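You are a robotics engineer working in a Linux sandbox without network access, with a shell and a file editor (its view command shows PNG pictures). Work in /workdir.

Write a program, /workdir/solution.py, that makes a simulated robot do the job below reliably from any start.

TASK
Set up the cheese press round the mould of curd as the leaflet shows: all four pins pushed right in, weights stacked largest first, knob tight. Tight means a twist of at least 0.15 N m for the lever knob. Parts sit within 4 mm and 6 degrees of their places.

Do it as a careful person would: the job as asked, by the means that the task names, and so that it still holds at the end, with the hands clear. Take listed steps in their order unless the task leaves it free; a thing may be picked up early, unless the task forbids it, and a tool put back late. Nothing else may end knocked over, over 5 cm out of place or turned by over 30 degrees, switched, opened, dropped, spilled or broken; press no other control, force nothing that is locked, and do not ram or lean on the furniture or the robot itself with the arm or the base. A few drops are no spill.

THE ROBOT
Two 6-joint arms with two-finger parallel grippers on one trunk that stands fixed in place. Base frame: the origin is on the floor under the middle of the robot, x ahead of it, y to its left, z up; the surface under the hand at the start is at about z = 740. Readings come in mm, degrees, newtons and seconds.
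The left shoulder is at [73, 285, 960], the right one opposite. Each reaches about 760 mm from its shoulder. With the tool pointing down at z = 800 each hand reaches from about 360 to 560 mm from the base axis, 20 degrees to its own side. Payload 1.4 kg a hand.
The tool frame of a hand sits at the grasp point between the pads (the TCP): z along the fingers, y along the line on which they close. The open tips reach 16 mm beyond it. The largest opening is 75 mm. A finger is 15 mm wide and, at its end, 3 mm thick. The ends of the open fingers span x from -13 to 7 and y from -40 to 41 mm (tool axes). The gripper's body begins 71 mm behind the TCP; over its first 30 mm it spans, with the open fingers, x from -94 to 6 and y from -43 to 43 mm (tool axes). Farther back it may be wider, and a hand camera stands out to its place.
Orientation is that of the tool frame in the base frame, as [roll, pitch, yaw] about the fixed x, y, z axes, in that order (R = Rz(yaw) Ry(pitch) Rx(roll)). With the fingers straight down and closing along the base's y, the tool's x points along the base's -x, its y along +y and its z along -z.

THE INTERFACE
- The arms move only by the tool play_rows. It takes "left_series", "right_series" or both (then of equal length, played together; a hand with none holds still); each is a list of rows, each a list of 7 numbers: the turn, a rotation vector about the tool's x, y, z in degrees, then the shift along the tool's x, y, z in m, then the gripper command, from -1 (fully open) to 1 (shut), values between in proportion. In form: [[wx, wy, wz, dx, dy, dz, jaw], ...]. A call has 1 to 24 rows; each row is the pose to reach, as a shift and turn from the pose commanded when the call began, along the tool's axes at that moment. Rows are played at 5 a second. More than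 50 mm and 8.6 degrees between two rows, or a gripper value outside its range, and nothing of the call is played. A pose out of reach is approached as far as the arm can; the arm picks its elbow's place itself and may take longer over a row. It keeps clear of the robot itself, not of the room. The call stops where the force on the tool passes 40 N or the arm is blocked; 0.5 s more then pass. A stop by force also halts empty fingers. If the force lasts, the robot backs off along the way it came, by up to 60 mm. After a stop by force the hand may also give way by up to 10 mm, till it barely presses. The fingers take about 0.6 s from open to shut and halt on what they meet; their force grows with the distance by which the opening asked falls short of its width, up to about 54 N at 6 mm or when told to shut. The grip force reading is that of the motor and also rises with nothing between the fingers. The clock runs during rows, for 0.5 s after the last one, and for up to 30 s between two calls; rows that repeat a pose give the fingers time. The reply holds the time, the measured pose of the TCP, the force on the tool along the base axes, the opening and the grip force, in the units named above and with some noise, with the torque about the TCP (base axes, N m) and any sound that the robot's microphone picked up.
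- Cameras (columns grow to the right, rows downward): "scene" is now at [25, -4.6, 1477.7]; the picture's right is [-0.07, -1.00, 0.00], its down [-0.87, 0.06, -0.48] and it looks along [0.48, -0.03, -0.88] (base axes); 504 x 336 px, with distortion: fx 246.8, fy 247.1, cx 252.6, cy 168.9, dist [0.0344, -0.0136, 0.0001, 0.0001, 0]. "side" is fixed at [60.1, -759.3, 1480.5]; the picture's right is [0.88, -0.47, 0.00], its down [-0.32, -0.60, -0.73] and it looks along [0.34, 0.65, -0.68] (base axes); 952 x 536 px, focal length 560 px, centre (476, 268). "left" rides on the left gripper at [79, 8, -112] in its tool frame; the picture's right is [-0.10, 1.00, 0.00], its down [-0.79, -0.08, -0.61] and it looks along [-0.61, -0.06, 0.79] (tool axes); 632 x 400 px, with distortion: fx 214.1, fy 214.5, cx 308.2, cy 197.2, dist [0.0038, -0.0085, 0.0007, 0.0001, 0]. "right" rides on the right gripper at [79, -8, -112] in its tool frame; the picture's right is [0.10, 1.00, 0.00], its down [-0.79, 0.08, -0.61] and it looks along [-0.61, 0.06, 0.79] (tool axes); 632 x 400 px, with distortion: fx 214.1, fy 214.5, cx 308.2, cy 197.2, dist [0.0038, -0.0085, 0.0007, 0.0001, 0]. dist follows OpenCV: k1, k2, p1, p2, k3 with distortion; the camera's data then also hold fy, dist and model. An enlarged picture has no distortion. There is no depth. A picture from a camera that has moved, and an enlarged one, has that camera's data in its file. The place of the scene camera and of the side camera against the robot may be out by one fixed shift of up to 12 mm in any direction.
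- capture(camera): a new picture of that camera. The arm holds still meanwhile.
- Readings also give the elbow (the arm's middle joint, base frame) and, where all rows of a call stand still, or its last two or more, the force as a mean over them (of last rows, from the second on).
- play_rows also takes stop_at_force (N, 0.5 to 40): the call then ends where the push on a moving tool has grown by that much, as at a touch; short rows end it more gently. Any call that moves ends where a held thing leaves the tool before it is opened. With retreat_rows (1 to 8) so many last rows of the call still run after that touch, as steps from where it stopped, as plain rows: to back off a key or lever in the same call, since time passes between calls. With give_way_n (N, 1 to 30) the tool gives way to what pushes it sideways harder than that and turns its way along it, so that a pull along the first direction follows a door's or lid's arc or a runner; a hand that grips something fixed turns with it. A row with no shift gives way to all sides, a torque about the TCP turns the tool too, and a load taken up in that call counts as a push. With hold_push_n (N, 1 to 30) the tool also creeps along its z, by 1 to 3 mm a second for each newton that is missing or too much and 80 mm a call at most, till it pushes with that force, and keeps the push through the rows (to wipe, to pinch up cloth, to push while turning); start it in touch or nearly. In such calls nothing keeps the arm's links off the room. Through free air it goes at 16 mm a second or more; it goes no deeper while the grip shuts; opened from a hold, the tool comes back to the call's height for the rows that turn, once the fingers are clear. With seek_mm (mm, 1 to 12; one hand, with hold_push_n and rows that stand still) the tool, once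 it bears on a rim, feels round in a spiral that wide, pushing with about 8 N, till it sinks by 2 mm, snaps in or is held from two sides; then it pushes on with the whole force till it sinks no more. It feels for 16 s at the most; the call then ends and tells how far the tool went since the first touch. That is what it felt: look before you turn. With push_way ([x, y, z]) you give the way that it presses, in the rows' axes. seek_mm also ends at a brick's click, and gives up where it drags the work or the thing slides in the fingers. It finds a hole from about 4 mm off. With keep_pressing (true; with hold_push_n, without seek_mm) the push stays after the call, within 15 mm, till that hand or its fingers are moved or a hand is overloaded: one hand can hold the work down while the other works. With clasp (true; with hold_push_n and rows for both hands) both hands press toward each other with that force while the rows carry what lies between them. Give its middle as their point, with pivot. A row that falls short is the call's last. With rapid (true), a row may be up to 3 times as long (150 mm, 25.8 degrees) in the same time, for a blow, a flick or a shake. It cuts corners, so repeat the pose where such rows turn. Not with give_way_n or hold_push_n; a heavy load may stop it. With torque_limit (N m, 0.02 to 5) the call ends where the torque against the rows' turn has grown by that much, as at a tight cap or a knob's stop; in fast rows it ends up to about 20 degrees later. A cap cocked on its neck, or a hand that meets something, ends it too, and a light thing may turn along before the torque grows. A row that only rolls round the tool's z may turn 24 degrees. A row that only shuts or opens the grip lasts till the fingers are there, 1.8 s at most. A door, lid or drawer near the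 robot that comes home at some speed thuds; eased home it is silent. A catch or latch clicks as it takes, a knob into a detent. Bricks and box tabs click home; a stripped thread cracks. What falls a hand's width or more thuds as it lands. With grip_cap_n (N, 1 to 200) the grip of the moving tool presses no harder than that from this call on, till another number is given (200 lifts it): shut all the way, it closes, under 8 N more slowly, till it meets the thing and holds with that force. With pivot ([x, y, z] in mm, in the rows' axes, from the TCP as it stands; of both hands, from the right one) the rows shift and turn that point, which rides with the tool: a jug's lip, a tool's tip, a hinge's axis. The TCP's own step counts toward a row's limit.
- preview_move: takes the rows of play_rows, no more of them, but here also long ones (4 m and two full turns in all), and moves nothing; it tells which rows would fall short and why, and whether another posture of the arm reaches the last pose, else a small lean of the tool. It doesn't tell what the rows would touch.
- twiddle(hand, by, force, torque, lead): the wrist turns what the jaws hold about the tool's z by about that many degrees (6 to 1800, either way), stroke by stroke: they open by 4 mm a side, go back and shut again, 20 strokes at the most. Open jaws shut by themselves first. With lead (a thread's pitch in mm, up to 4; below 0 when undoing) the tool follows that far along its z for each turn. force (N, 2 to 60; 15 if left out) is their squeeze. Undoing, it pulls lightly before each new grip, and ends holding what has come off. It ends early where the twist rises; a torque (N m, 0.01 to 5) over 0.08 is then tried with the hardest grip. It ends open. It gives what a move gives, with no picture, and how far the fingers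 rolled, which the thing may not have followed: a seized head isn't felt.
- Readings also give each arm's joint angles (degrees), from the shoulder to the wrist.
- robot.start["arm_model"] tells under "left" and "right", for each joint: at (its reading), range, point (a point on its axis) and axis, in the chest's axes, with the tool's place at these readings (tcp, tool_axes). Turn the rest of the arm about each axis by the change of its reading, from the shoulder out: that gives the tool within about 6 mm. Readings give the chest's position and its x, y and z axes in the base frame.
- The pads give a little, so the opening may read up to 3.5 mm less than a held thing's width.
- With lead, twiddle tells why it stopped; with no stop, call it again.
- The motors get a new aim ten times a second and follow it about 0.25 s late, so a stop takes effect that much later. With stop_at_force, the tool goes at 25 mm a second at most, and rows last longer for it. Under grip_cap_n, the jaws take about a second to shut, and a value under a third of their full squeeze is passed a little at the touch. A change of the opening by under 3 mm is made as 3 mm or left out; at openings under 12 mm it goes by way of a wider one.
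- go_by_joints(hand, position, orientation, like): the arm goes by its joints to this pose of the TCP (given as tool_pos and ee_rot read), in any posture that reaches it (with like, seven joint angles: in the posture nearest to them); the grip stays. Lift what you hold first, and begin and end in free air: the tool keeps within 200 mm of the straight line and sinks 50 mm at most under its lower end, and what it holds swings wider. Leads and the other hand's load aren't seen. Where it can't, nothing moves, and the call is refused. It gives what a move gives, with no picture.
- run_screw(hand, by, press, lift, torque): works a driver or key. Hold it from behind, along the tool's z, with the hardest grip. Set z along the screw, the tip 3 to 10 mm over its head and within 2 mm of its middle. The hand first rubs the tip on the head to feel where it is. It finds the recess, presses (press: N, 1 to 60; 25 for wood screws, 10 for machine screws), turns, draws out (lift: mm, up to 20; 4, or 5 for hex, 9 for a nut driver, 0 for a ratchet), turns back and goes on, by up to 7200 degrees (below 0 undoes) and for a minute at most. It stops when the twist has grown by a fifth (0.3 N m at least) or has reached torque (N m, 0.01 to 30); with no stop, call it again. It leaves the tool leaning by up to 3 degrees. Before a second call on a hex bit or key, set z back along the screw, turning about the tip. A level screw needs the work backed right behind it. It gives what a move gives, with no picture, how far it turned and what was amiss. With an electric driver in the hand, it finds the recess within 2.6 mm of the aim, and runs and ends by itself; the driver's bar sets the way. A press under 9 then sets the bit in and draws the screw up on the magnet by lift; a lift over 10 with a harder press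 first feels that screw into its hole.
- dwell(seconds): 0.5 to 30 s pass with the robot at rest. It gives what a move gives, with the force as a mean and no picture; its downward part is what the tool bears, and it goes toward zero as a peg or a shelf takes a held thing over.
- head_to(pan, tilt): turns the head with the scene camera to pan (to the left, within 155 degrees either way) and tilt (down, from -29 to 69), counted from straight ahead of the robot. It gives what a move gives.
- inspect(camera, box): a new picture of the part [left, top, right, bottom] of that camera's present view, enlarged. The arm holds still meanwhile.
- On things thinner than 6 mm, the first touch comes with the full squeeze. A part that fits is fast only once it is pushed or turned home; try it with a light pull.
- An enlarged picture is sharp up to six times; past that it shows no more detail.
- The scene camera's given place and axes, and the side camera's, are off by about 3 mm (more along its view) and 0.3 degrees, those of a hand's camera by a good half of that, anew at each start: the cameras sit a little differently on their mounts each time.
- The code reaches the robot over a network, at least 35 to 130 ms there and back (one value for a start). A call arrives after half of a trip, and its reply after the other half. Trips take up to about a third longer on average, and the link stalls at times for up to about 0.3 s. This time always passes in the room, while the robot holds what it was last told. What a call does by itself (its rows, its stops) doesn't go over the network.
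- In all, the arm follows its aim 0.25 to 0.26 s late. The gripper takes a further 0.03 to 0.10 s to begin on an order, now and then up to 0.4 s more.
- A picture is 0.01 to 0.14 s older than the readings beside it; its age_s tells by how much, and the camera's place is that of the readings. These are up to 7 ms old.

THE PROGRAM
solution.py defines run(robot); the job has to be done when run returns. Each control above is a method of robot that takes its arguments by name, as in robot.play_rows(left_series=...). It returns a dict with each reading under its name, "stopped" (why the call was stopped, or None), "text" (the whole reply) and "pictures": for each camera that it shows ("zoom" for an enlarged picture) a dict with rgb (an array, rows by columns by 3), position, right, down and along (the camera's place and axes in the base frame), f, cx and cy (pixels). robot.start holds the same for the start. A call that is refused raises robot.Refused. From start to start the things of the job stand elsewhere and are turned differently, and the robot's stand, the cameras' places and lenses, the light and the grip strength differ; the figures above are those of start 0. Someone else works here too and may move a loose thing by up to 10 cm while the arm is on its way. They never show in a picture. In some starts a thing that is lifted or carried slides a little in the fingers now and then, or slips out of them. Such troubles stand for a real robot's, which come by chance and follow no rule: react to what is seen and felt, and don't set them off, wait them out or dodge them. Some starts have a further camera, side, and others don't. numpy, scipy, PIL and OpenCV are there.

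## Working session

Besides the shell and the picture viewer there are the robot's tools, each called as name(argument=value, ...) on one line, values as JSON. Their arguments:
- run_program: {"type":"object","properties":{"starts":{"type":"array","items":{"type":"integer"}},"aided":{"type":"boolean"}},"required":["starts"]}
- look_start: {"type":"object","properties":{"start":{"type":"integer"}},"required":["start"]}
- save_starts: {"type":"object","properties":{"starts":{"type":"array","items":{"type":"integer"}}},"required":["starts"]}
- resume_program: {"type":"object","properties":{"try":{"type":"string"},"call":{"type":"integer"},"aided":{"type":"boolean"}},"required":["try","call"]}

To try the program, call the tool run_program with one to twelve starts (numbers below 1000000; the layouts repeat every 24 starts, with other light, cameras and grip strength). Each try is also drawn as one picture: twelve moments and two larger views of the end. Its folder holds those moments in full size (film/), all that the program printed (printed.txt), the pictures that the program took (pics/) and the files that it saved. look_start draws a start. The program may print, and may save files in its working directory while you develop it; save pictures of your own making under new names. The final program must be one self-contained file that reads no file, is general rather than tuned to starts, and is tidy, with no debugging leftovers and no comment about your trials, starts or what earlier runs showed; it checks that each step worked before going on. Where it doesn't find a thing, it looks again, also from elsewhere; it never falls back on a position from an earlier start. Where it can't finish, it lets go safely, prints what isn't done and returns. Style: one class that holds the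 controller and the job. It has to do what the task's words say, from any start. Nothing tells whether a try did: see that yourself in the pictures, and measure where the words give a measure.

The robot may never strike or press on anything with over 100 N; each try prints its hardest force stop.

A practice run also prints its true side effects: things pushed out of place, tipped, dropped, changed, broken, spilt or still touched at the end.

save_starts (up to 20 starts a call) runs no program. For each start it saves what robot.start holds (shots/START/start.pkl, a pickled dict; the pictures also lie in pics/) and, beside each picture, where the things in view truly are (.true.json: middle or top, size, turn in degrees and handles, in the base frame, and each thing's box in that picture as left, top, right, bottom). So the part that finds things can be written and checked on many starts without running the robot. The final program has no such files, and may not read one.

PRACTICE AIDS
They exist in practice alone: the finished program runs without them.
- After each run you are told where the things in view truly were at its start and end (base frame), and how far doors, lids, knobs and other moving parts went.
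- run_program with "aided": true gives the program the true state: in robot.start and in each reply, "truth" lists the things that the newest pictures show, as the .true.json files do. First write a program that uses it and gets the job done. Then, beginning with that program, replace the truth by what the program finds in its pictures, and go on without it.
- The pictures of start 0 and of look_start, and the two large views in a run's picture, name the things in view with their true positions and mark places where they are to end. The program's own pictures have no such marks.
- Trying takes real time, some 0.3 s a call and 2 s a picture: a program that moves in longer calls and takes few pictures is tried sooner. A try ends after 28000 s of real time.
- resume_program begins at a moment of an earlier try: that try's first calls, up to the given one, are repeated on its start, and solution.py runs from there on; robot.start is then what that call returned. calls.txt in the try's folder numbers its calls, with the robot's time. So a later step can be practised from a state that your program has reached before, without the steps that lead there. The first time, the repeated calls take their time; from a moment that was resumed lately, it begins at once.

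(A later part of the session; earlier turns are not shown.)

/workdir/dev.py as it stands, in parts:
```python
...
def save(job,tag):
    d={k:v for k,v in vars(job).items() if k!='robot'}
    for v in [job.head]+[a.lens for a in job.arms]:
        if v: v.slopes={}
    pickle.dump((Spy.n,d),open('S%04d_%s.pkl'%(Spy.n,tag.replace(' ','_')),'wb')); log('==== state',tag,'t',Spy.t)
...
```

run_program(starts=[192,193,194,195,196,197,198,199,200,201,202,203], aided=false)

```text
start 192: the program ran to its end; ended at 1491 s after 774 calls; force stops 0; side effects: none; picture: runs/055_start192/film.png
truly, at the start (base frame, mm): press frame middle [471.0, -17.0, 850.0], turned -89.0 degrees; whey pan middle [515.0, 291.0, 750.0], turned -121.0 degrees; cheese mould middle [308.0, 165.0, 775.0], turned 63.0 degrees; follower disc middle [348.0, 341.0, 761.0], turned 83.0 degrees; guide bar middle [337.0, -82.0, 749.0], turned -93.0 degrees; plunger rod middle [274.0, 372.0, 777.0], turned -44.0 degrees; press lever middle [236.0, -82.0, 781.0], turned -100.0 degrees; steel pin middle [281.0, -327.0, 749.0], turned -88.0 degrees; steel pin middle [283.0, -369.0, 749.0], turned -88.0 degrees; steel pin middle [285.0, -410.0, 749.0], turned -88.0 degrees; steel pin middle [286.0, -452.0, 749.0], turned -88.0 degrees; black weight middle [399.0, -308.0, 746.0], turned -76.0 degrees; red weight middle [552.0, -390.0, 746.0], turned -73.0 degrees; green weight middle [561.0, -304.0, 746.0], turned -122.0 degrees; yellow weight middle [394.0, -385.0, 746.0], turned -98.0 degrees; lever knob middle [381.0, -446.0, 754.0], turned -92.0 degrees
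truly, at the end (base frame, mm): press frame middle [471.0, -17.0, 850.0], turned -89.0 degrees; whey pan middle [471.0, 14.0, 780.0], turned 148.0 degrees; cheese mould middle [471.0, 14.0, 809.0], turned 58.0 degrees; follower disc middle [472.0, 14.0, 835.0], turned 40.0 degrees; guide bar middle [471.0, 14.0, 884.0], turned -89.0 degrees; plunger rod middle [471.0, 15.0, 883.0], turned -165.0 degrees; press lever middle [470.0, 5.0, 961.0], turned -89.0 degrees; steel pin middle [466.0, 98.0, 897.0], turned -89.0 degrees; steel pin middle [468.0, -72.0, 897.0], turned -89.0 degrees; steel pin middle [474.0, 98.0, 930.0], turned -89.0 degrees; steel pin middle [477.0, -73.0, 946.0], turned -89.0 degrees; black weight middle [473.0, -137.0, 944.0], turned -15.0 degrees; red weight middle [472.0, -138.0, 956.0], turned -38.0 degrees; green weight middle [473.0, -137.0, 968.0], turned -106.0 degrees; yellow weight middle [473.0, -137.0, 980.0], turned -36.0 degrees; lever knob middle [472.0, -137.0, 1000.0], turned -98.0 degrees
Mishap: the mould slipped out of the fingers.
Mishap: the follower is not where it was.
Mishap: the first pin is not seen in the hand.
The cheese press is set up.

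start 193: the program ran to its end; ended at 1573 s after 808 calls; force stops 0; side effects: none; picture: runs/055_start193/film.png
truly, at the start (base frame, mm): press frame middle [493.0, -56.0, 850.0], turned 86.0 degrees; whey pan middle [483.0, 217.0, 750.0], turned 10.0 degrees; cheese mould middle [333.0, 168.0, 775.0], turned -112.0 degrees; follower disc middle [319.0, 375.0, 761.0], turned -13.0 degrees; guide bar middle [338.0, -52.0, 749.0], turned -88.0 degrees; plunger rod middle [237.0, 245.0, 777.0], turned 42.0 degrees; press lever middle [235.0, 44.0, 781.0], turned 89.0 degrees; steel pin middle [308.0, -216.0, 749.0], turned -117.0 degrees; steel pin middle [289.0, -253.0, 749.0], turned -117.0 degrees; steel pin middle [270.0, -289.0, 749.0], turned -117.0 degrees; steel pin middle [251.0, -327.0, 749.0], turned -117.0 degrees; black weight middle [419.0, -297.0, 746.0], turned -173.0 degrees; red weight middle [694.0, -384.0, 746.0], turned -97.0 degrees; green weight middle [529.0, -312.0, 746.0], turned -35.0 degrees; yellow weight middle [459.0, -416.0, 746.0], turned -107.0 degrees; lever knob middle [542.0, -440.0, 754.0], turned -27.0 degrees
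truly, at the end (base frame, mm): press frame middle [480.0, -55.0, 850.0], turned -159.0 degrees; whey pan middle [508.0, -45.0, 780.0], turned 48.0 degrees; cheese mould middle [509.0, -45.0, 809.0], turned -122.0 degrees; follower disc middle [510.0, -45.0, 835.0], turned -23.0 degrees; guide bar middle [509.0, -45.0, 884.0], turned -159.0 degrees; plunger rod middle [509.0, -45.0, 883.0], turned 3.0 degrees; press lever middle [499.0, -48.0, 961.0], turned -159.0 degrees; steel pin middle [430.0, -81.0, 946.0], turned -159.0 degrees; steel pin middle [589.0, -20.0, 930.0], turned -159.0 degrees; steel pin middle [427.0, -71.0, 897.0], turned -159.0 degrees; steel pin middle [586.0, -10.0, 897.0], turned -159.0 degrees; black weight middle [367.0, -97.0, 944.0], turned -168.0 degrees; red weight middle [367.0, -98.0, 956.0], turned -47.0 degrees; green weight middle [366.0, -98.0, 968.0], turned -14.0 degrees; yellow weight middle [367.0, -98.0, 980.0], turned -27.0 degrees; lever knob middle [366.0, -98.0, 1000.0], turned -29.0 degrees
Mishap: the frame is not where it was.
The cheese press is set up.

start 194: the program ran to its end; ended at 1582 s after 840 calls; force stops 0; side effects: none; picture: runs/055_start194/film.png
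truly, at the start (base frame, mm): press frame middle [556.0, -8.0, 850.0], turned -102.0 degrees; whey pan middle [342.0, 382.0, 750.0], turned 170.0 degrees; cheese mould middle [391.0, 150.0, 775.0], turned 93.0 degrees; follower disc middle [541.0, 296.0, 761.0], turned 158.0 degrees; guide bar middle [389.0, -38.0, 749.0], turned -94.0 degrees; plunger rod middle [385.0, 269.0, 777.0], turned 77.0 degrees; press lever middle [294.0, -63.0, 781.0], turned -83.0 degrees; steel pin middle [321.0, -317.0, 749.0], turned -101.0 degrees; steel pin middle [312.0, -358.0, 749.0], turned -101.0 degrees; steel pin middle [305.0, -398.0, 749.0], turned -101.0 degrees; steel pin middle [297.0, -439.0, 749.0], turned -101.0 degrees; black weight middle [442.0, -324.0, 746.0], turned -74.0 degrees; red weight middle [518.0, -361.0, 746.0], turned -86.0 degrees; green weight middle [549.0, -256.0, 746.0], turned -118.0 degrees; yellow weight middle [466.0, -432.0, 746.0], turned -124.0 degrees; lever knob middle [588.0, -592.0, 754.0], turned -17.0 degrees
truly, at the end (base frame, mm): press frame middle [485.0, -71.0, 850.0], turned -120.0 degrees; whey pan middle [501.0, -44.0, 780.0], turned -13.0 degrees; cheese mould middle [501.0, -44.0, 809.0], turned 43.0 degrees; follower disc middle [502.0, -44.0, 835.0], turned 143.0 degrees; guide bar middle [501.0, -44.0, 884.0], turned -120.0 degrees; plunger rod middle [502.0, -44.0, 883.0], turned 0.0 degrees; press lever middle [496.0, -52.0, 961.0], turned -120.0 degrees; steel pin middle [462.0, -121.0, 946.0], turned -120.0 degrees; steel pin middle [548.0, 26.0, 930.0], turned -120.0 degrees; steel pin middle [454.0, -115.0, 897.0], turned -120.0 degrees; steel pin middle [540.0, 31.0, 897.0], turned -120.0 degrees; black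 weight middle [425.0, -174.0, 944.0], turned -15.0 degrees; red weight middle [425.0, -175.0, 956.0], turned -78.0 degrees; green weight middle [425.0, -174.0, 968.0], turned -101.0 degrees; yellow weight middle [425.0, -175.0, 980.0], turned -64.0 degrees; lever knob middle [424.0, -175.0, 1000.0], turned -57.0 degrees
Mishap: the red weight slipped out of the fingers.
The cheese press is set up.

start 195: the program ran to its end; ended at 1423 s after 771 calls; force stops 0; side effects: none; picture: runs/055_start195/film.png
truly, at the start (base frame, mm): press frame middle [547.0, -60.0, 850.0], turned -82.0 degrees; whey pan middle [596.0, 197.0, 750.0], turned -107.0 degrees; cheese mould middle [378.0, 184.0, 775.0], turned -175.0 degrees; follower disc middle [389.0, 434.0, 761.0], turned -111.0 degrees; guide bar middle [369.0, -55.0, 749.0], turned -107.0 degrees; plunger rod middle [509.0, 329.0, 777.0], turned 95.0 degrees; press lever middle [277.0, -75.0, 781.0], turned -92.0 degrees; steel pin middle [311.0, -341.0, 749.0], turned -79.0 degrees; steel pin middle [319.0, -382.0, 749.0], turned -79.0 degrees; steel pin middle [326.0, -422.0, 749.0], turned -79.0 degrees; steel pin middle [334.0, -463.0, 749.0], turned -79.0 degrees; black weight middle [465.0, -286.0, 746.0], turned 109.0 degrees; red weight middle [551.0, -454.0, 746.0], turned 131.0 degrees; green weight middle [587.0, -309.0, 746.0], turned -94.0 degrees; yellow weight middle [529.0, -371.0, 746.0], turned -105.0 degrees; lever knob middle [426.0, -511.0, 754.0], turned 42.0 degrees
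truly, at the end (base frame, mm): press frame middle [508.0, -117.0, 850.0], turned -119.0 degrees; whey pan middle [522.0, -92.0, 780.0], turned -153.0 degrees; cheese mould middle [523.0, -90.0, 809.0], turned 135.0 degrees; follower disc middle [524.0, -90.0, 835.0], turned 173.0 degrees; guide bar middle [524.0, -90.0, 884.0], turned -119.0 degrees; plunger rod middle [525.0, -90.0, 883.0], turned 34.0 degrees; press lever middle [519.0, -98.0, 961.0], turned -119.0 degrees; steel pin middle [561.0, -15.0, 897.0], turned -119.0 degrees; steel pin middle [478.0, -164.0, 897.0], turned -119.0 degrees; steel pin middle [569.0, -19.0, 930.0], turned -119.0 degrees; steel pin middle [486.0, -168.0, 946.0], turned -119.0 degrees; black weight middle [450.0, -221.0, 944.0], turned 123.0 degrees; red weight middle [450.0, -222.0, 956.0], turned 161.0 degrees; green weight middle [450.0, -222.0, 968.0], turned -79.0 degrees; yellow weight middle [450.0, -222.0, 980.0], turned -90.0 degrees; lever knob middle [449.0, -222.0, 1000.0], turned 8.0 degrees
The cheese press is set up.

start 196: the program ran to its end; ended at 1448 s after 751 calls; force stops 0; side effects: none; picture: runs/055_start196/film.png
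truly, at the start (base frame, mm): press frame middle [540.0, -98.0, 850.0], turned -89.0 degrees; whey pan middle [540.0, 158.0, 750.0], turned -62.0 degrees; cheese mould middle [386.0, 228.0, 775.0], turned -121.0 degrees; follower disc middle [616.0, 311.0, 761.0], turned 24.0 degrees; guide bar middle [396.0, -35.0, 749.0], turned -91.0 degrees; plunger rod middle [378.0, 363.0, 777.0], turned 77.0 degrees; press lever middle [310.0, -56.0, 781.0], turned -90.0 degrees; steel pin middle [372.0, -306.0, 749.0], turned -90.0 degrees; steel pin middle [372.0, -348.0, 749.0], turned -90.0 degrees; steel pin middle [372.0, -389.0, 749.0], turned -90.0 degrees; steel pin middle [373.0, -431.0, 749.0], turned -90.0 degrees; black weight middle [463.0, -360.0, 746.0], turned -84.0 degrees; red weight middle [673.0, -429.0, 746.0], turned -151.0 degrees; green weight middle [566.0, -416.0, 746.0], turned -95.0 degrees; yellow weight middle [542.0, -491.0, 746.0], turned -92.0 degrees; lever knob middle [664.0, -502.0, 754.0], turned -129.0 degrees
truly, at the end (base frame, mm): press frame middle [494.0, -118.0, 850.0], turned -119.0 degrees; whey pan middle [509.0, -92.0, 780.0], turned -137.0 degrees; cheese mould middle [510.0, -91.0, 809.0], turned 136.0 degrees; follower disc middle [511.0, -92.0, 835.0], turned -6.0 degrees; guide bar middle [510.0, -91.0, 884.0], turned -119.0 degrees; plunger rod middle [511.0, -91.0, 883.0], turned -12.0 degrees; press lever middle [505.0, -99.0, 961.0], turned -119.0 degrees; steel pin middle [472.0, -169.0, 946.0], turned -120.0 degrees; steel pin middle [556.0, -19.0, 930.0], turned -119.0 degrees; steel pin middle [462.0, -164.0, 897.0], turned -120.0 degrees; steel pin middle [547.0, -15.0, 897.0], turned -120.0 degrees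; black weight middle [436.0, -221.0, 944.0], turned -39.0 degrees; red weight middle [435.0, -222.0, 956.0], turned -136.0 degrees; green weight middle [435.0, -222.0, 968.0], turned -64.0 degrees; yellow weight middle [435.0, -222.0, 980.0], turned -61.0 degrees; lever knob middle [435.0, -223.0, 1000.0], turned -159.0 degrees
The cheese press is set up.

start 197: the program ran to its end; ended at 1494 s after 765 calls; force stops 0; side effects: none; picture: runs/055_start197/film.png
truly, at the start (base frame, mm): press frame middle [510.0, -20.0, 850.0], turned -90.0 degrees; whey pan middle [544.0, 220.0, 750.0], turned -1.0 degrees; cheese mould middle [355.0, 270.0, 775.0], turned -67.0 degrees; follower disc middle [523.0, 423.0, 761.0], turned 15.0 degrees; guide bar middle [359.0, -41.0, 749.0], turned -87.0 degrees; plunger rod middle [438.0, 360.0, 777.0], turned -101.0 degrees; press lever middle [286.0, -68.0, 781.0], turned -93.0 degrees; steel pin middle [373.0, -235.0, 749.0], turned -96.0 degrees; steel pin middle [369.0, -277.0, 749.0], turned -96.0 degrees; steel pin middle [365.0, -317.0, 749.0], turned -96.0 degrees; steel pin middle [361.0, -359.0, 749.0], turned -96.0 degrees; black weight middle [552.0, -231.0, 746.0], turned -87.0 degrees; red weight middle [732.0, -263.0, 746.0], turned -146.0 degrees; green weight middle [707.0, -178.0, 746.0], turned 32.0 degrees; yellow weight middle [471.0, -261.0, 746.0], turned -174.0 degrees; lever knob middle [574.0, -431.0, 754.0], turned 31.0 degrees
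truly, at the end (base frame, mm): press frame middle [442.0, -15.0, 850.0], turned -110.0 degrees; whey pan middle [453.0, 14.0, 780.0], turned -67.0 degrees; cheese mould middle [454.0, 14.0, 809.0], turned 154.0 degrees; follower disc middle [454.0, 14.0, 835.0], turned -20.0 degrees; guide bar middle [453.0, 13.0, 884.0], turned -110.0 degrees; plunger rod middle [454.0, 14.0, 883.0], turned -120.0 degrees; press lever middle [449.0, 5.0, 961.0], turned -110.0 degrees; steel pin middle [428.0, -68.0, 946.0], turned -110.0 degrees; steel pin middle [487.0, 91.0, 930.0], turned -110.0 degrees; steel pin middle [418.0, -65.0, 897.0], turned -111.0 degrees; steel pin middle [474.0, 95.0, 897.0], turned -111.0 degrees; black weight middle [400.0, -127.0, 944.0], turned -65.0 degrees; red weight middle [401.0, -128.0, 956.0], turned -107.0 degrees; green weight middle [401.0, -128.0, 968.0], turned 56.0 degrees; yellow weight middle [401.0, -128.0, 980.0], turned -135.0 degrees; lever knob middle [400.0, -128.0, 1000.0], turned 15.0 degrees
Mishap: the second pin is not where it was.
The cheese press is set up.

start 198: the program ran to its end; ended at 1131 s after 614 calls; force stops 0; side effects: none; picture: runs/055_start198/film.png
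truly, at the start (base frame, mm): press frame middle [533.0, -59.0, 850.0], turned 79.0 degrees; whey pan middle [648.0, 238.0, 750.0], turned -179.0 degrees; cheese mould middle [448.0, 181.0, 775.0], turned 81.0 degrees; follower disc middle [576.0, 372.0, 761.0], turned 48.0 degrees; guide bar middle [360.0, -140.0, 749.0], turned -84.0 degrees; plunger rod middle [348.0, 338.0, 777.0], turned -155.0 degrees; press lever middle [279.0, -77.0, 781.0], turned -89.0 degrees; steel pin middle [354.0, -309.0, 749.0], turned -95.0 degrees; steel pin middle [350.0, -351.0, 749.0], turned -95.0 degrees; steel pin middle [346.0, -392.0, 749.0], turned -95.0 degrees; steel pin middle [343.0, -434.0, 749.0], turned -95.0 degrees; black weight middle [441.0, -317.0, 746.0], turned -18.0 degrees; red weight middle [627.0, -372.0, 746.0], turned -27.0 degrees; green weight middle [554.0, -316.0, 746.0], turned -5.0 degrees; yellow weight middle [511.0, -442.0, 746.0], turned -66.0 degrees; lever knob middle [526.0, -652.0, 754.0], turned 110.0 degrees
truly, at the end (base frame, mm): press frame middle [480.0, -75.0, 850.0], turned -152.0 degrees; whey pan middle [505.0, -61.0, 780.0], turned 164.0 degrees; cheese mould middle [507.0, -61.0, 809.0], turned 119.0 degrees; follower disc middle [507.0, -62.0, 835.0], turned -30.0 degrees; guide bar middle [507.0, -61.0, 884.0], turned -152.0 degrees; plunger rod middle [348.0, 338.0, 777.0], turned -155.0 degrees; press lever middle [279.0, -77.0, 781.0], turned -89.0 degrees; steel pin middle [355.0, -307.0, 749.0], turned -95.0 degrees; steel pin middle [351.0, -348.0, 749.0], turned -96.0 degrees; steel pin middle [412.0, -66.0, 805.0], turned -171.0 degrees; steel pin middle [580.0, -18.0, 897.0], turned -152.0 degrees; black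 weight middle [441.0, -317.0, 746.0], turned -18.0 degrees; red weight middle [627.0, -372.0, 746.0], turned -27.0 degrees; green weight middle [554.0, -316.0, 746.0], turned -5.0 degrees; yellow weight middle [511.0, -442.0, 746.0], turned -66.0 degrees; lever knob middle [526.0, -652.0, 754.0], turned 110.0 degrees
Mishap: the second pin is not right in its place.
Mishap: no hand can take the second pin to its place.
Mishap: the second pin is nowhere to be seen.
Mishap: the second pin is nowhere to be seen.
Mishap: the second pin is nowhere to be seen.
Mishap: the second pin is nowhere to be seen.
Mishap: the second pin is nowhere to be seen.
Mishap: the second pin is nowhere to be seen.
Not done: fitting the second pin, fitting the plunger, fitting the lever, fitting the third pin, fitting the fourth pin, fitting the black weight, fitting the red weight, fitting the green weight, fitting the yellow weight, fitting the knob, tightening the knob.

start 199: the program ran to its end; ended at 1551 s after 816 calls; force stops 0; side effects: none; picture: runs/055_start199/film.png
truly, at the start (base frame, mm): press frame middle [484.0, 235.0, 850.0], turned -90.0 degrees; whey pan middle [618.0, 490.0, 750.0], turned -6.0 degrees; cheese mould middle [358.0, 507.0, 775.0], turned 5.0 degrees; follower disc middle [445.0, 633.0, 761.0], turned -11.0 degrees; guide bar middle [353.0, 221.0, 749.0], turned -88.0 degrees; plunger rod middle [371.0, 423.0, 777.0], turned -168.0 degrees; press lever middle [236.0, 273.0, 781.0], turned -93.0 degrees; steel pin middle [295.0, -2.0, 749.0], turned -82.0 degrees; steel pin middle [301.0, -44.0, 749.0], turned -82.0 degrees; steel pin middle [307.0, -84.0, 749.0], turned -82.0 degrees; steel pin middle [313.0, -126.0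, 749.0], turned -82.0 degrees; black weight middle [395.0, 27.0, 746.0], turned -86.0 degrees; red weight middle [551.0, -142.0, 746.0], turned 95.0 degrees; green weight middle [501.0, 29.0, 746.0], turned 57.0 degrees; yellow weight middle [466.0, -140.0, 746.0], turned -107.0 degrees; lever knob middle [573.0, -216.0, 754.0], turned 82.0 degrees
truly, at the end (base frame, mm): press frame middle [445.0, 303.0, 850.0], turned -120.0 degrees; whey pan middle [461.0, 330.0, 780.0], turned -4.0 degrees; cheese mould middle [460.0, 330.0, 809.0], turned 9.0 degrees; follower disc middle [461.0, 330.0, 835.0], turned -86.0 degrees; guide bar middle [461.0, 330.0, 884.0], turned 60.0 degrees; plunger rod middle [462.0, 330.0, 883.0], turned -152.0 degrees; press lever middle [456.0, 322.0, 961.0], turned -120.0 degrees; steel pin middle [498.0, 404.0, 897.0], turned -120.0 degrees; steel pin middle [414.0, 258.0, 897.0], turned -120.0 degrees; steel pin middle [508.0, 400.0, 930.0], turned -120.0 degrees; steel pin middle [422.0, 252.0, 946.0], turned -120.0 degrees; black weight middle [385.0, 200.0, 944.0], turned -26.0 degrees; red weight middle [385.0, 199.0, 956.0], turned 125.0 degrees; green weight middle [385.0, 199.0, 968.0], turned 72.0 degrees; yellow weight middle [385.0, 198.0, 980.0], turned -78.0 degrees; lever knob middle [385.0, 199.0, 1000.0], turned 58.0 degrees
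Mishap: the mould is not where it was.
Mishap: the left arm fell short.
The cheese press is set up.

start 200: the program ran to its end; ended at 1515 s after 780 calls; force stops 0; side effects: none; picture: runs/055_start200/film.png
truly, at the start (base frame, mm): press frame middle [510.0, 180.0, 850.0], turned -90.0 degrees; whey pan middle [656.0, 453.0, 750.0], turned -22.0 degrees; cheese mould middle [475.0, 517.0, 775.0], turned -92.0 degrees; follower disc middle [346.0, 614.0, 761.0], turned -38.0 degrees; guide bar middle [369.0, 254.0, 749.0], turned -86.0 degrees; plunger rod middle [470.0, 406.0, 777.0], turned -125.0 degrees; press lever middle [290.0, 281.0, 781.0], turned -87.0 degrees; steel pin middle [298.0, -28.0, 749.0], turned -89.0 degrees; steel pin middle [299.0, -70.0, 749.0], turned -89.0 degrees; steel pin middle [299.0, -111.0, 749.0], turned -89.0 degrees; steel pin middle [300.0, -153.0, 749.0], turned -89.0 degrees; black weight middle [442.0, -70.0, 746.0], turned -93.0 degrees; red weight middle [652.0, -200.0, 746.0], turned -33.0 degrees; green weight middle [584.0, -37.0, 746.0], turned 105.0 degrees; yellow weight middle [547.0, -106.0, 746.0], turned -158.0 degrees; lever knob middle [563.0, -233.0, 754.0], turned -59.0 degrees
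truly, at the end (base frame, mm): press frame middle [429.0, 167.0, 850.0], turned -81.0 degrees; whey pan middle [423.0, 197.0, 780.0], turned -61.0 degrees; cheese mould middle [424.0, 198.0, 809.0], turned -171.0 degrees; follower disc middle [425.0, 198.0, 835.0], turned -71.0 degrees; guide bar middle [425.0, 197.0, 884.0], turned -81.0 degrees; plunger rod middle [426.0, 198.0, 883.0], turned -161.0 degrees; press lever middle [426.0, 189.0, 961.0], turned -82.0 degrees; steel pin middle [408.0, 280.0, 897.0], turned -81.0 degrees; steel pin middle [434.0, 112.0, 897.0], turned -81.0 degrees; steel pin middle [417.0, 282.0, 930.0], turned -81.0 degrees; steel pin middle [443.0, 115.0, 946.0], turned -81.0 degrees; black weight middle [447.0, 48.0, 944.0], turned -84.0 degrees; red weight middle [447.0, 49.0, 956.0], turned -8.0 degrees; green weight middle [447.0, 49.0, 968.0], turned 113.0 degrees; yellow weight middle [447.0, 49.0, 980.0], turned -150.0 degrees; lever knob middle [446.0, 48.0, 1000.0], turned -78.0 degrees
Mishap: the left arm fell short.
The cheese press is set up.

start 201: the program ran to its end; ended at 1617 s after 827 calls; force stops 0; side effects: none; picture: runs/055_start201/film.png
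truly, at the start (base frame, mm): press frame middle [492.0, -40.0, 850.0], turned -96.0 degrees; whey pan middle [521.0, 284.0, 750.0], turned -11.0 degrees; cheese mould middle [301.0, 206.0, 775.0], turned -103.0 degrees; follower disc middle [479.0, 436.0, 761.0], turned 97.0 degrees; guide bar middle [350.0, -26.0, 749.0], turned -95.0 degrees; plunger rod middle [220.0, 319.0, 777.0], turned -75.0 degrees; press lever middle [251.0, -40.0, 781.0], turned -91.0 degrees; steel pin middle [254.0, -321.0, 749.0], turned -89.0 degrees; steel pin middle [255.0, -363.0, 749.0], turned -89.0 degrees; steel pin middle [255.0, -404.0, 749.0], turned -89.0 degrees; steel pin middle [256.0, -446.0, 749.0], turned -89.0 degrees; black weight middle [439.0, -261.0, 746.0], turned -178.0 degrees; red weight middle [521.0, -379.0, 746.0], turned 10.0 degrees; green weight middle [543.0, -299.0, 746.0], turned 7.0 degrees; yellow weight middle [391.0, -440.0, 746.0], turned -82.0 degrees; lever knob middle [594.0, -510.0, 754.0], turned 92.0 degrees
truly, at the end (base frame, mm): press frame middle [463.0, -33.0, 850.0], turned -110.0 degrees; whey pan middle [475.0, -5.0, 780.0], turned -92.0 degrees; cheese mould middle [474.0, -4.0, 809.0], turned -146.0 degrees; follower disc middle [475.0, -4.0, 835.0], turned 25.0 degrees; guide bar middle [474.0, -4.0, 884.0], turned -110.0 degrees; plunger rod middle [475.0, -4.0, 883.0], turned -112.0 degrees; press lever middle [470.0, -13.0, 961.0], turned -110.0 degrees; steel pin middle [497.0, 76.0, 897.0], turned -110.0 degrees; steel pin middle [439.0, -83.0, 897.0], turned -111.0 degrees; steel pin middle [508.0, 73.0, 930.0], turned -110.0 degrees; steel pin middle [449.0, -87.0, 946.0], turned -110.0 degrees; black weight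 middle [421.0, -145.0, 944.0], turned 161.0 degrees; red weight middle [421.0, -145.0, 956.0], turned 20.0 degrees; green weight middle [420.0, -146.0, 968.0], turned 16.0 degrees; yellow weight middle [420.0, -146.0, 980.0], turned -74.0 degrees; lever knob middle [421.0, -146.0, 1000.0], turned 76.0 degrees
Mishap: the mould slipped out of the fingers.
Mishap: the follower is not where it was.
Mishap: the right arm fell short.
Mishap: the right arm fell short.
The cheese press is set up.

start 202: the program ran to its end; ended at 1425 s after 759 calls; force stops 0; side effects: none; picture: runs/055_start202/film.png
truly, at the start (base frame, mm): press frame middle [446.0, 223.0, 850.0], turned -90.0 degrees; whey pan middle [547.0, 474.0, 750.0], turned 170.0 degrees; cheese mould middle [360.0, 508.0, 775.0], turned -120.0 degrees; follower disc middle [373.0, 722.0, 761.0], turned -26.0 degrees; guide bar middle [325.0, 260.0, 749.0], turned -90.0 degrees; plunger rod middle [601.0, 669.0, 777.0], turned 107.0 degrees; press lever middle [242.0, 280.0, 781.0], turned -83.0 degrees; steel pin middle [310.0, 42.0, 749.0], turned -86.0 degrees; steel pin middle [313.0, 0.0, 749.0], turned -86.0 degrees; steel pin middle [316.0, -41.0, 749.0], turned -86.0 degrees; steel pin middle [319.0, -83.0, 749.0], turned -86.0 degrees; black weight middle [439.0, -30.0, 746.0], turned -74.0 degrees; red weight middle [593.0, -45.0, 746.0], turned -88.0 degrees; green weight middle [588.0, 52.0, 746.0], turned 97.0 degrees; yellow weight middle [447.0, -133.0, 746.0], turned 166.0 degrees; lever knob middle [606.0, -204.0, 754.0], turned -97.0 degrees
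truly, at the end (base frame, mm): press frame middle [419.0, 222.0, 850.0], turned -60.0 degrees; whey pan middle [403.0, 249.0, 780.0], turned 65.0 degrees; cheese mould middle [403.0, 249.0, 809.0], turned 138.0 degrees; follower disc middle [403.0, 249.0, 835.0], turned -53.0 degrees; guide bar middle [404.0, 248.0, 884.0], turned -60.0 degrees; plunger rod middle [404.0, 249.0, 883.0], turned 94.0 degrees; press lever middle [408.0, 240.0, 961.0], turned -60.0 degrees; steel pin middle [357.0, 319.0, 897.0], turned -60.0 degrees; steel pin middle [442.0, 172.0, 897.0], turned -60.0 degrees; steel pin middle [367.0, 324.0, 930.0], turned -60.0 degrees; steel pin middle [451.0, 176.0, 946.0], turned -60.0 degrees; black weight middle [479.0, 117.0, 944.0], turned -59.0 degrees; red weight middle [478.0, 118.0, 956.0], turned -105.0 degrees; green weight middle [478.0, 117.0, 968.0], turned 111.0 degrees; yellow weight middle [478.0, 117.0, 980.0], turned -180.0 degrees; lever knob middle [478.0, 117.0, 1000.0], turned -118.0 degrees
The cheese press is set up.

start 203: the program ran to its end; ended at 1452 s after 786 calls; force stops 0; side effects: none; picture: runs/055_start203/film.png
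truly, at the start (base frame, mm): press frame middle [474.0, 136.0, 850.0], turned -93.0 degrees; whey pan middle [533.0, 383.0, 750.0], turned 92.0 degrees; cheese mould middle [347.0, 392.0, 775.0], turned -95.0 degrees; follower disc middle [335.0, 559.0, 761.0], turned 81.0 degrees; guide bar middle [336.0, 187.0, 749.0], turned -86.0 degrees; plunger rod middle [435.0, 353.0, 777.0], turned 114.0 degrees; press lever middle [244.0, 269.0, 781.0], turned -87.0 degrees; steel pin middle [265.0, -125.0, 749.0], turned -75.0 degrees; steel pin middle [276.0, -165.0, 749.0], turned -75.0 degrees; steel pin middle [287.0, -205.0, 749.0], turned -75.0 degrees; steel pin middle [298.0, -245.0, 749.0], turned -75.0 degrees; black weight middle [336.0, -6.0, 746.0], turned 57.0 degrees; red weight middle [667.0, -179.0, 746.0], turned 141.0 degrees; green weight middle [576.0, -92.0, 746.0], turned 122.0 degrees; yellow weight middle [485.0, -232.0, 746.0], turned 118.0 degrees; lever knob middle [589.0, -306.0, 754.0], turned -82.0 degrees
truly, at the end (base frame, mm): press frame middle [461.0, 0.0, 850.0], turned -110.0 degrees; whey pan middle [472.0, 29.0, 780.0], turned -1.0 degrees; cheese mould middle [472.0, 30.0, 809.0], turned 110.0 degrees; follower disc middle [473.0, 30.0, 835.0], turned -14.0 degrees; guide bar middle [472.0, 28.0, 884.0], turned -110.0 degrees; plunger rod middle [473.0, 29.0, 883.0], turned 96.0 degrees; press lever middle [468.0, 20.0, 961.0], turned -111.0 degrees; steel pin middle [497.0, 108.0, 897.0], turned -111.0 degrees; steel pin middle [438.0, -51.0, 897.0], turned -110.0 degrees; steel pin middle [506.0, 106.0, 930.0], turned -110.0 degrees; steel pin middle [447.0, -53.0, 946.0], turned -110.0 degrees; black weight middle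 [418.0, -112.0, 944.0], turned 89.0 degrees; red weight middle [419.0, -112.0, 956.0], turned 157.0 degrees; green weight middle [419.0, -112.0, 968.0], turned 101.0 degrees; yellow weight middle [418.0, -113.0, 980.0], turned 158.0 degrees; lever knob middle [418.0, -113.0, 1000.0], turned -93.0 degrees
Mishap: the right arm fell short.
Mishap: the black weight is not where it was.
The cheese press is set up.
```

```bash
cd /workdir && cp solution.py /tmp/sol_055.py && cp -r src /tmp/src_055 && ls runs/055_start198 runs/055_start198/pics | head -30; ls runs/055_start198/pics | wc -l; cat runs/055_start198/printed.txt; sed -n 973,1060p solution.py
```

```text
runs/055_start198:
calls.txt
film
film.png
pics
printed.txt
solution.py

runs/055_start198/pics:
000_left.json
000_left.png
000_right.json
000_right.png
000_scene.json
000_scene.png
000_side.json
000_side.png
005_scene.json
005_scene.png
006_zoom.json
006_zoom.png
007_zoom.json
007_zoom.png
008_zoom.json
008_zoom.png
013_right.json
013_right.png
018_right.json
018_right.png
025_right.json
420
Mishap: the second pin is not right in its place.
Mishap: no hand can take the second pin to its place.
Mishap: the second pin is nowhere to be seen.
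Mishap: the second pin is nowhere to be seen.
Mishap: the second pin is nowhere to be seen.
Mishap: the second pin is nowhere to be seen.
Mishap: the second pin is nowhere to be seen.
Mishap: the second pin is nowhere to be seen.
Not done: fitting the second pin, fitting the plunger, fitting the lever, fitting the third pin, fitting the fourth pin, fitting the black weight, fitting the red weight, fitting the green weight, fitting the yellow weight, fitting the knob, tightening the knob.
def best_stand(arms, frame, things, movable):
    """Where the frame should stand for the hands to reach all of it, at little cost in clearing the way."""
    stands = np.array([frame.pose] + [upright((x, y, TABLE), yaw) for x in range(385, 510, 15)
                                      for y in range(-150, 340, 15) for yaw in range(-120, -59, 10)])
    needs = [[aim((AXIS, 0, 255), heading, tilt) for heading in (0, 180) for tilt in (28, 35, 42)]] * 3
    needs += [[aim((x, -95, z + 5), 90, tilt) for tilt in (32, 42)] for x, z in HOLES]
    needs += [[aim((120, 0, 305), heading, tilt) for heading in range(0, 181, 30) for tilt in (25, 35)]] * 2
    farther = pose(12 * X) @ stands[:, None]
    cost = sum(np.min([strain(arm, angles_for(arm, farther @ tools)).min(1) for arm in arms], 0) for tools in needs)
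    cost += np.r_[0, 2 + np.linalg.norm(stands[1:, :3, 3] - frame.pose[:3, 3], axis=1) / 200]
    cost += np.abs(wrap(np.degrees(np.arctan2(stands[:, 1, 0], stands[:, 0, 0])) + 90)) / 40
    best = Record(cost=np.inf)
    for k in np.argsort(cost):
        if cost[k] >= best.cost:
            break
        way, total, blocking = np.vstack(frame_ways(frame.pose, stands[k])), cost[k], []
        for thing in sorted(things, key=lambda thing: apart(thing.pose, stands[k])[0]):
            gaps = frame_gaps(way, thing)
            if gaps.min() < min(18, gaps[0] - 1) or gaps[-1] < min(28, gaps[0] - 1):
                total += 1 + thing.form.radius / 200 if thing.kind in movable else np.inf
                blocking.append(thing)
            if total >= best.cost:
                break
        else:
            best = Record(cost=total, pose=stands[k], way=way, blocking=blocking)
    return best if best.cost < np.inf else None


def screened(arms, part, things, screen):
    """Whether a further thing would make a part much harder to pick up."""
    grasps = grasps_of(part)
    free, behind = [min(pick_costs(arm, part, grasps, around).min() for arm in arms)
                    for around in (things, [*things, screen])]
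    return behind > free + 1.5


def best_haul(arms, frame, stand, things):
    """The arm and grasp that take the frame farthest toward its stand, with the poses that it goes through."""
    grasps, best = grasps_of(frame), None
    picks = frame.pose @ grasps.tools
    for arm, way in itertools.product(arms, frame_ways(frame.pose, stand)):
        costs = grasps.costs + rate(arm, picks, picks[:, :3, 2], (0, 20, HOVER + 20), grasps.opening, [*things, frame])
        for k in np.flatnonzero(costs < np.inf):
            tools = way @ grasps.tools[k]
            along = rate(arm, tools, tools[:, :3, 2], (0, HOVER), grasps.opening, things)
            angles = angles_for(arm, tools)
            leads = torques(arm, angles, 9.81 * MASS["frame"] * Z, carry(inverse(grasps.tools[k]), MASS_CENTRE["frame"]))
            along += (np.abs(leads / STIFFNESS).max(1) / 10.5) ** 8
            along[leeway(arm, angles - [0, 4, 3, 11, 0, 0]) < 2] = np.inf
            along = np.maximum.accumulate(along)
            left = len(way) - 1 - np.arange(len(way))
            total = costs[k] + along + 4 * (left > 0) + 0.5 * left
            total[:min(3, len(way) - 1)] = np.inf
            if total.min() < (best.cost if best else np.inf):
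                best = Record(arm=arm, cost=total.min(), grasp=grasps.tools[k], way=picks[k, :3, 2], width=grasps.widths[k],
                              opening=grasps.opening, places=way[:total.argmin() + 1], seated=False)
    return best


def best_stroke(arms, knob, things):
    """The arm and the tool poses, in the knob's place, of the longest stroke that turns it clockwise."""
    best = Record(gain=0)
    for arm, tilt in itertools.product(arms, range(20, 41, 5)):
        tools = np.array([hold_at(Z * 15, heading, tilt) for heading in range(180, -180, -8)])
        costs = rate(arm, pose(knob.pose[:3, 3]) @ tools, -Z, (0, -7, 30), KNOB_OPENING, things)
        for first, count in itertools.product(range(len(tools)), range(6, 20)):
            gain = count - 1.5 * costs[first:first + count].max() if first + count <= len(tools) else 0
            if gain > best.gain:
                best = Record(gain=gain, arm=arm, tools=tools[first:first + count])
    return best if best.gain else None


def seat_of(name, parts):
    """Where the leaflet puts a part."""
    frame, lever = parts["frame"].pose, parts["lever"].pose
    if name in PINS:
        x, z = HOLES[PINS.index(name)]
        face = -25 if z < 170 else -15
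        return seat([frame @ pose((x, face + 21.5, z), PIN_ALONG_Y)], frame[:3, 1], 71.5 + face)
    if name in WEIGHTS or name == "knob":
        height = THREAD_START if name == "knob" else LEVER_HEIGHT + 12 * list(WEIGHTS).index(name)
        return seat(alike(name, lever @ pose((SPINDLE, 0, height))), -lever[:3, 2], 82 - height)
    parent, offset, depth = dict(
        pan=(frame, (AXIS, 0, BASE_TOP), 6.4), mould=(frame, (AXIS, 0, BASE_TOP + 4), 5),
        follower=(parts["mould"].pose, (0, 0, 40), 30), bar=(frame, (AXIS, 0, SHOULDER), POST_TOP - SHOULDER),
        plunger=(frame, (AXIS, 0, 106), 46), lever=(frame, (POSTS[0] - PIVOT, 0, 179.5), POST_TOP - 179.5))[name]
    return seat(alike(name, parent @ pose(offset)), -Z, depth)
```

View /workdir/runs/055_start198/film.png

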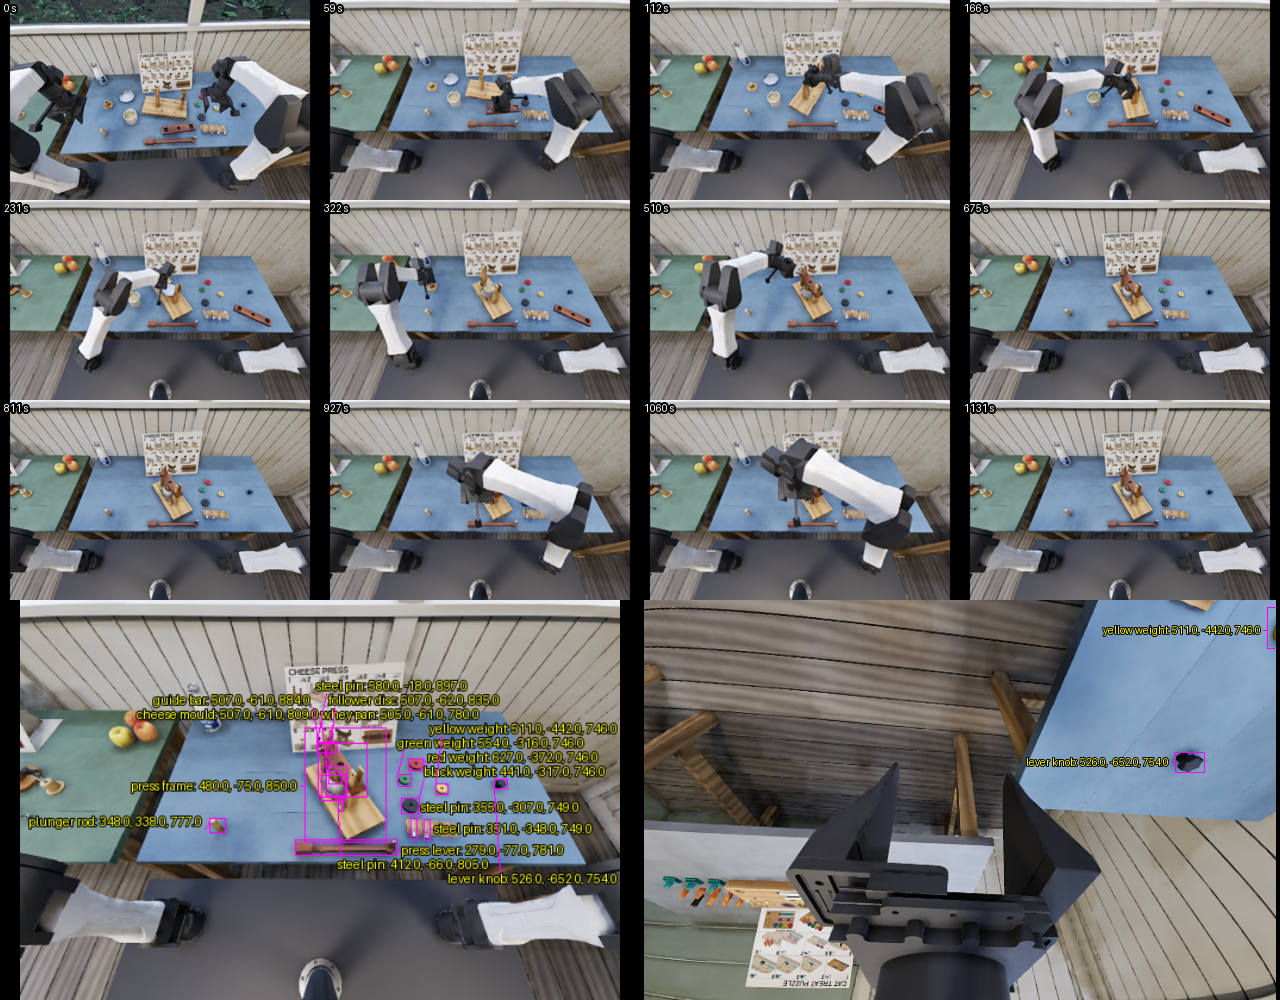

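```bash
cd /workdir && ls runs/055_start198/pics/*.png | sed 's/.*\///' | tr '\n' ' ' | cut -c1-3000; echo; sed -n 255,345p runs/055_start198/calls.txt | cut -c1-170
```

```text
000_left.png 000_right.png 000_scene.png 000_side.png 005_scene.png 006_zoom.png 007_zoom.png 008_zoom.png 013_right.png 018_right.png 025_right.png 030_right.png 043_right.png 048_right.png 065_right.png 074_left.png 079_left.png 089_left.png 093_left.png 099_left.png 110_left.png 113_left.png 117_left.png 125_left.png 129_left.png 133_left.png 134_zoom.png 145_left.png 149_left.png 152_left.png 158_left.png 162_left.png 166_left.png 167_zoom.png 183_left.png 186_left.png 190_left.png 195_left.png 198_left.png 202_left.png 203_zoom.png 212_left.png 219_right.png 223_right.png 229_right.png 233_right.png 236_right.png 237_zoom.png 238_zoom.png 239_zoom.png 254_right.png 258_right.png 261_right.png 266_right.png 269_right.png 281_left.png 285_left.png 291_left.png 294_left.png 297_left.png 298_zoom.png 314_left.png 315_zoom.png 322_right.png 325_right.png 331_right.png 334_right.png 344_right.png 347_right.png 352_right.png 357_right.png 360_right.png 361_zoom.png 380_right.png 381_zoom.png 383_right.png 384_zoom.png 389_scene.png 390_zoom.png 391_zoom.png 392_zoom.png 393_zoom.png 394_zoom.png 398_left.png 399_zoom.png 402_left.png 403_zoom.png 406_left.png 407_zoom.png 414_right.png 415_zoom.png 416_zoom.png 419_right.png 420_zoom.png 421_zoom.png 422_zoom.png 425_right.png 426_zoom.png 433_scene.png 434_zoom.png 435_zoom.png 436_zoom.png 437_zoom.png 438_zoom.png 441_left.png 442_zoom.png 445_left.png 448_left.png 449_zoom.png 455_right.png 456_zoom.png 457_zoom.png 461_right.png 462_zoom.png 463_zoom.png 466_right.png 467_zoom.png 473_scene.png 474_zoom.png 475_zoom.png 476_zoom.png 477_zoom.png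 478_zoom.png 481_left.png 482_zoom.png 485_left.png 486_zoom.png 489_left.png 490_zoom.png 495_right.png 496_zoom.png 497_zoom.png 501_right.png 502_zoom.png 503_zoom.png 504_zoom.png 507_right.png 508_zoom.png 514_scene.png 515_zoom.png 516_zoom.png 517_zoom.png 518_zoom.png 519_zoom.png 522_left.png 523_zoom.png 526_left.png 529_left.png 530_zoom.png 536_right.png 537_zoom.png 540_right.png 541_zoom.png 545_right.png 546_zoom.png 552_scene.png 553_zoom.png 554_zoom.png 555_zoom.png 556_zoom.png 557_zoom.png 560_left.png 561_zoom.png 564_left.png 565_zoom.png 568_left.png 569_zoom.png 574_right.png 575_zoom.png 578_right.png 579_zoom.png 580_zoom.png 581_zoom.png 585_right.png 586_zoom.png 592_scene.png 593_zoom.png 594_zoom.png 595_zoom.png 596_zoom.png 597_zoom.png 600_left.png 601_zoom.png 604_left.png 607_left.png 612_right.png 613_zoom.png 616_right.png 617_zoom.png 618_zoom.png 621_right.png 622_zoom.png 629_scene.png 630_zoom.png 631_zoom.png 632_zoom.png 633_zoom.png 634_zoom.png 637_left.png 638_zoom.png 641_left.png 642_zoom.png 643_zoom.png 646_left.png 651_right.png 652_zoom.png 655_right.png 656_zoom.png 657_zoom.png 660_right.png 

255 501.8 s dwell
256 501.9 s capture
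257 505.2 s play_rows
258 506.3 s dwell
259 506.4 s capture
260 506.5 s inspect
261 509.8 s play_rows
262 512.4 s play_rows
263 514.6 s play_rows
264 516.8 s play_rows
265 518.9 s play_rows
266 520.7 s play_rows
267 521.9 s play_rows
268 523.8 s play_rows
269 525.6 s play_rows
270 527.4 s play_rows
271 529.9 s play_rows
272 531.7 s play_rows
273 534.1 s play_rows
274 535.2 s dwell
275 535.4 s capture
276 535.6 s inspect
277 541.9 s play_rows
278 543.1 s play_rows
279 548.0 s play_rows
280 549.1 s dwell
281 550.2 s dwell
282 550.3 s capture
283 553.5 s play_rows
284 554.6 s dwell
285 554.7 s capture
286 558.0 s play_rows
287 559.8 s play_rows
288 562.0 s play_rows
289 563.2 s dwell
290 564.3 s dwell
291 564.4 s capture
292 568.8 s play_rows
293 569.9 s dwell
294 570.0 s capture
295 572.8 s play_rows
296 574.9 s play_rows
297 576.1 s play_rows
298 577.9 s play_rows
299 580.2 s play_rows
300 585.7 s play_rows
301 589.3 s play_rows
302 590.5 s dwell
303 590.6 s capture
304 593.5 s play_rows
305 594.6 s dwell
306 594.8 s capture
307 597.6 s play_rows
308 599.4 s play_rows
309 601.7 s play_rows
310 602.8 s dwell
311 602.9 s capture
312 609.0 s play_rows
313 614.0 s play_rows
314 615.1 s dwell
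315 615.2 s capture
316 618.4 s play_rows
317 619.5 s dwell
318 619.7 s capture
319 619.8 s inspect
320 623.9 s play_rows
321 626.2 s play_rows
322 631.4 s play_rows
323 633.6 s play_rows
324 638.9 s play_rows
325 641.1 s play_rows
326 643.3 s play_rows
327 645.5 s play_rows
328 647.8 s play_rows
329 649.0 s play_rows
330 650.8 s play_rows
331 652.7 s play_rows
332 654.5 s play_rows
333 657.0 s play_rows
334 658.8 s play_rows
335 660.6 s play_rows
336 661.8 s dwell
337 661.9 s capture
338 662.0 s inspect
339 663.6 s dwell
340 663.8 s capture
341 663.9 s inspect
342 670.0 s play_rows
343 673.8 s play_rows
344 675.0 s head_to
345 675.1 s capture
```

```bash
cd /workdir && python - <<'EOF'
from PIL import Image, ImageDraw
d='runs/055_start198/pics/'
names=['352_right','357_right','360_right','361_zoom','380_right','381_zoom','383_right','384_zoom','392_zoom']
W,H=632,400
im=Image.new('RGB',(W*3,H*3))
for k,n in enumerate(names):
    a=Image.open(d+n+'.png').convert('RGB'); a.thumbnail((W,H)); ImageDraw.Draw(a).text((4,4),n,fill=(255,255,0)); im.paste(a,(k%3*W,k//3*H))
im.save('/tmp/m198.png')
EOF
```

```text
(no output)
```

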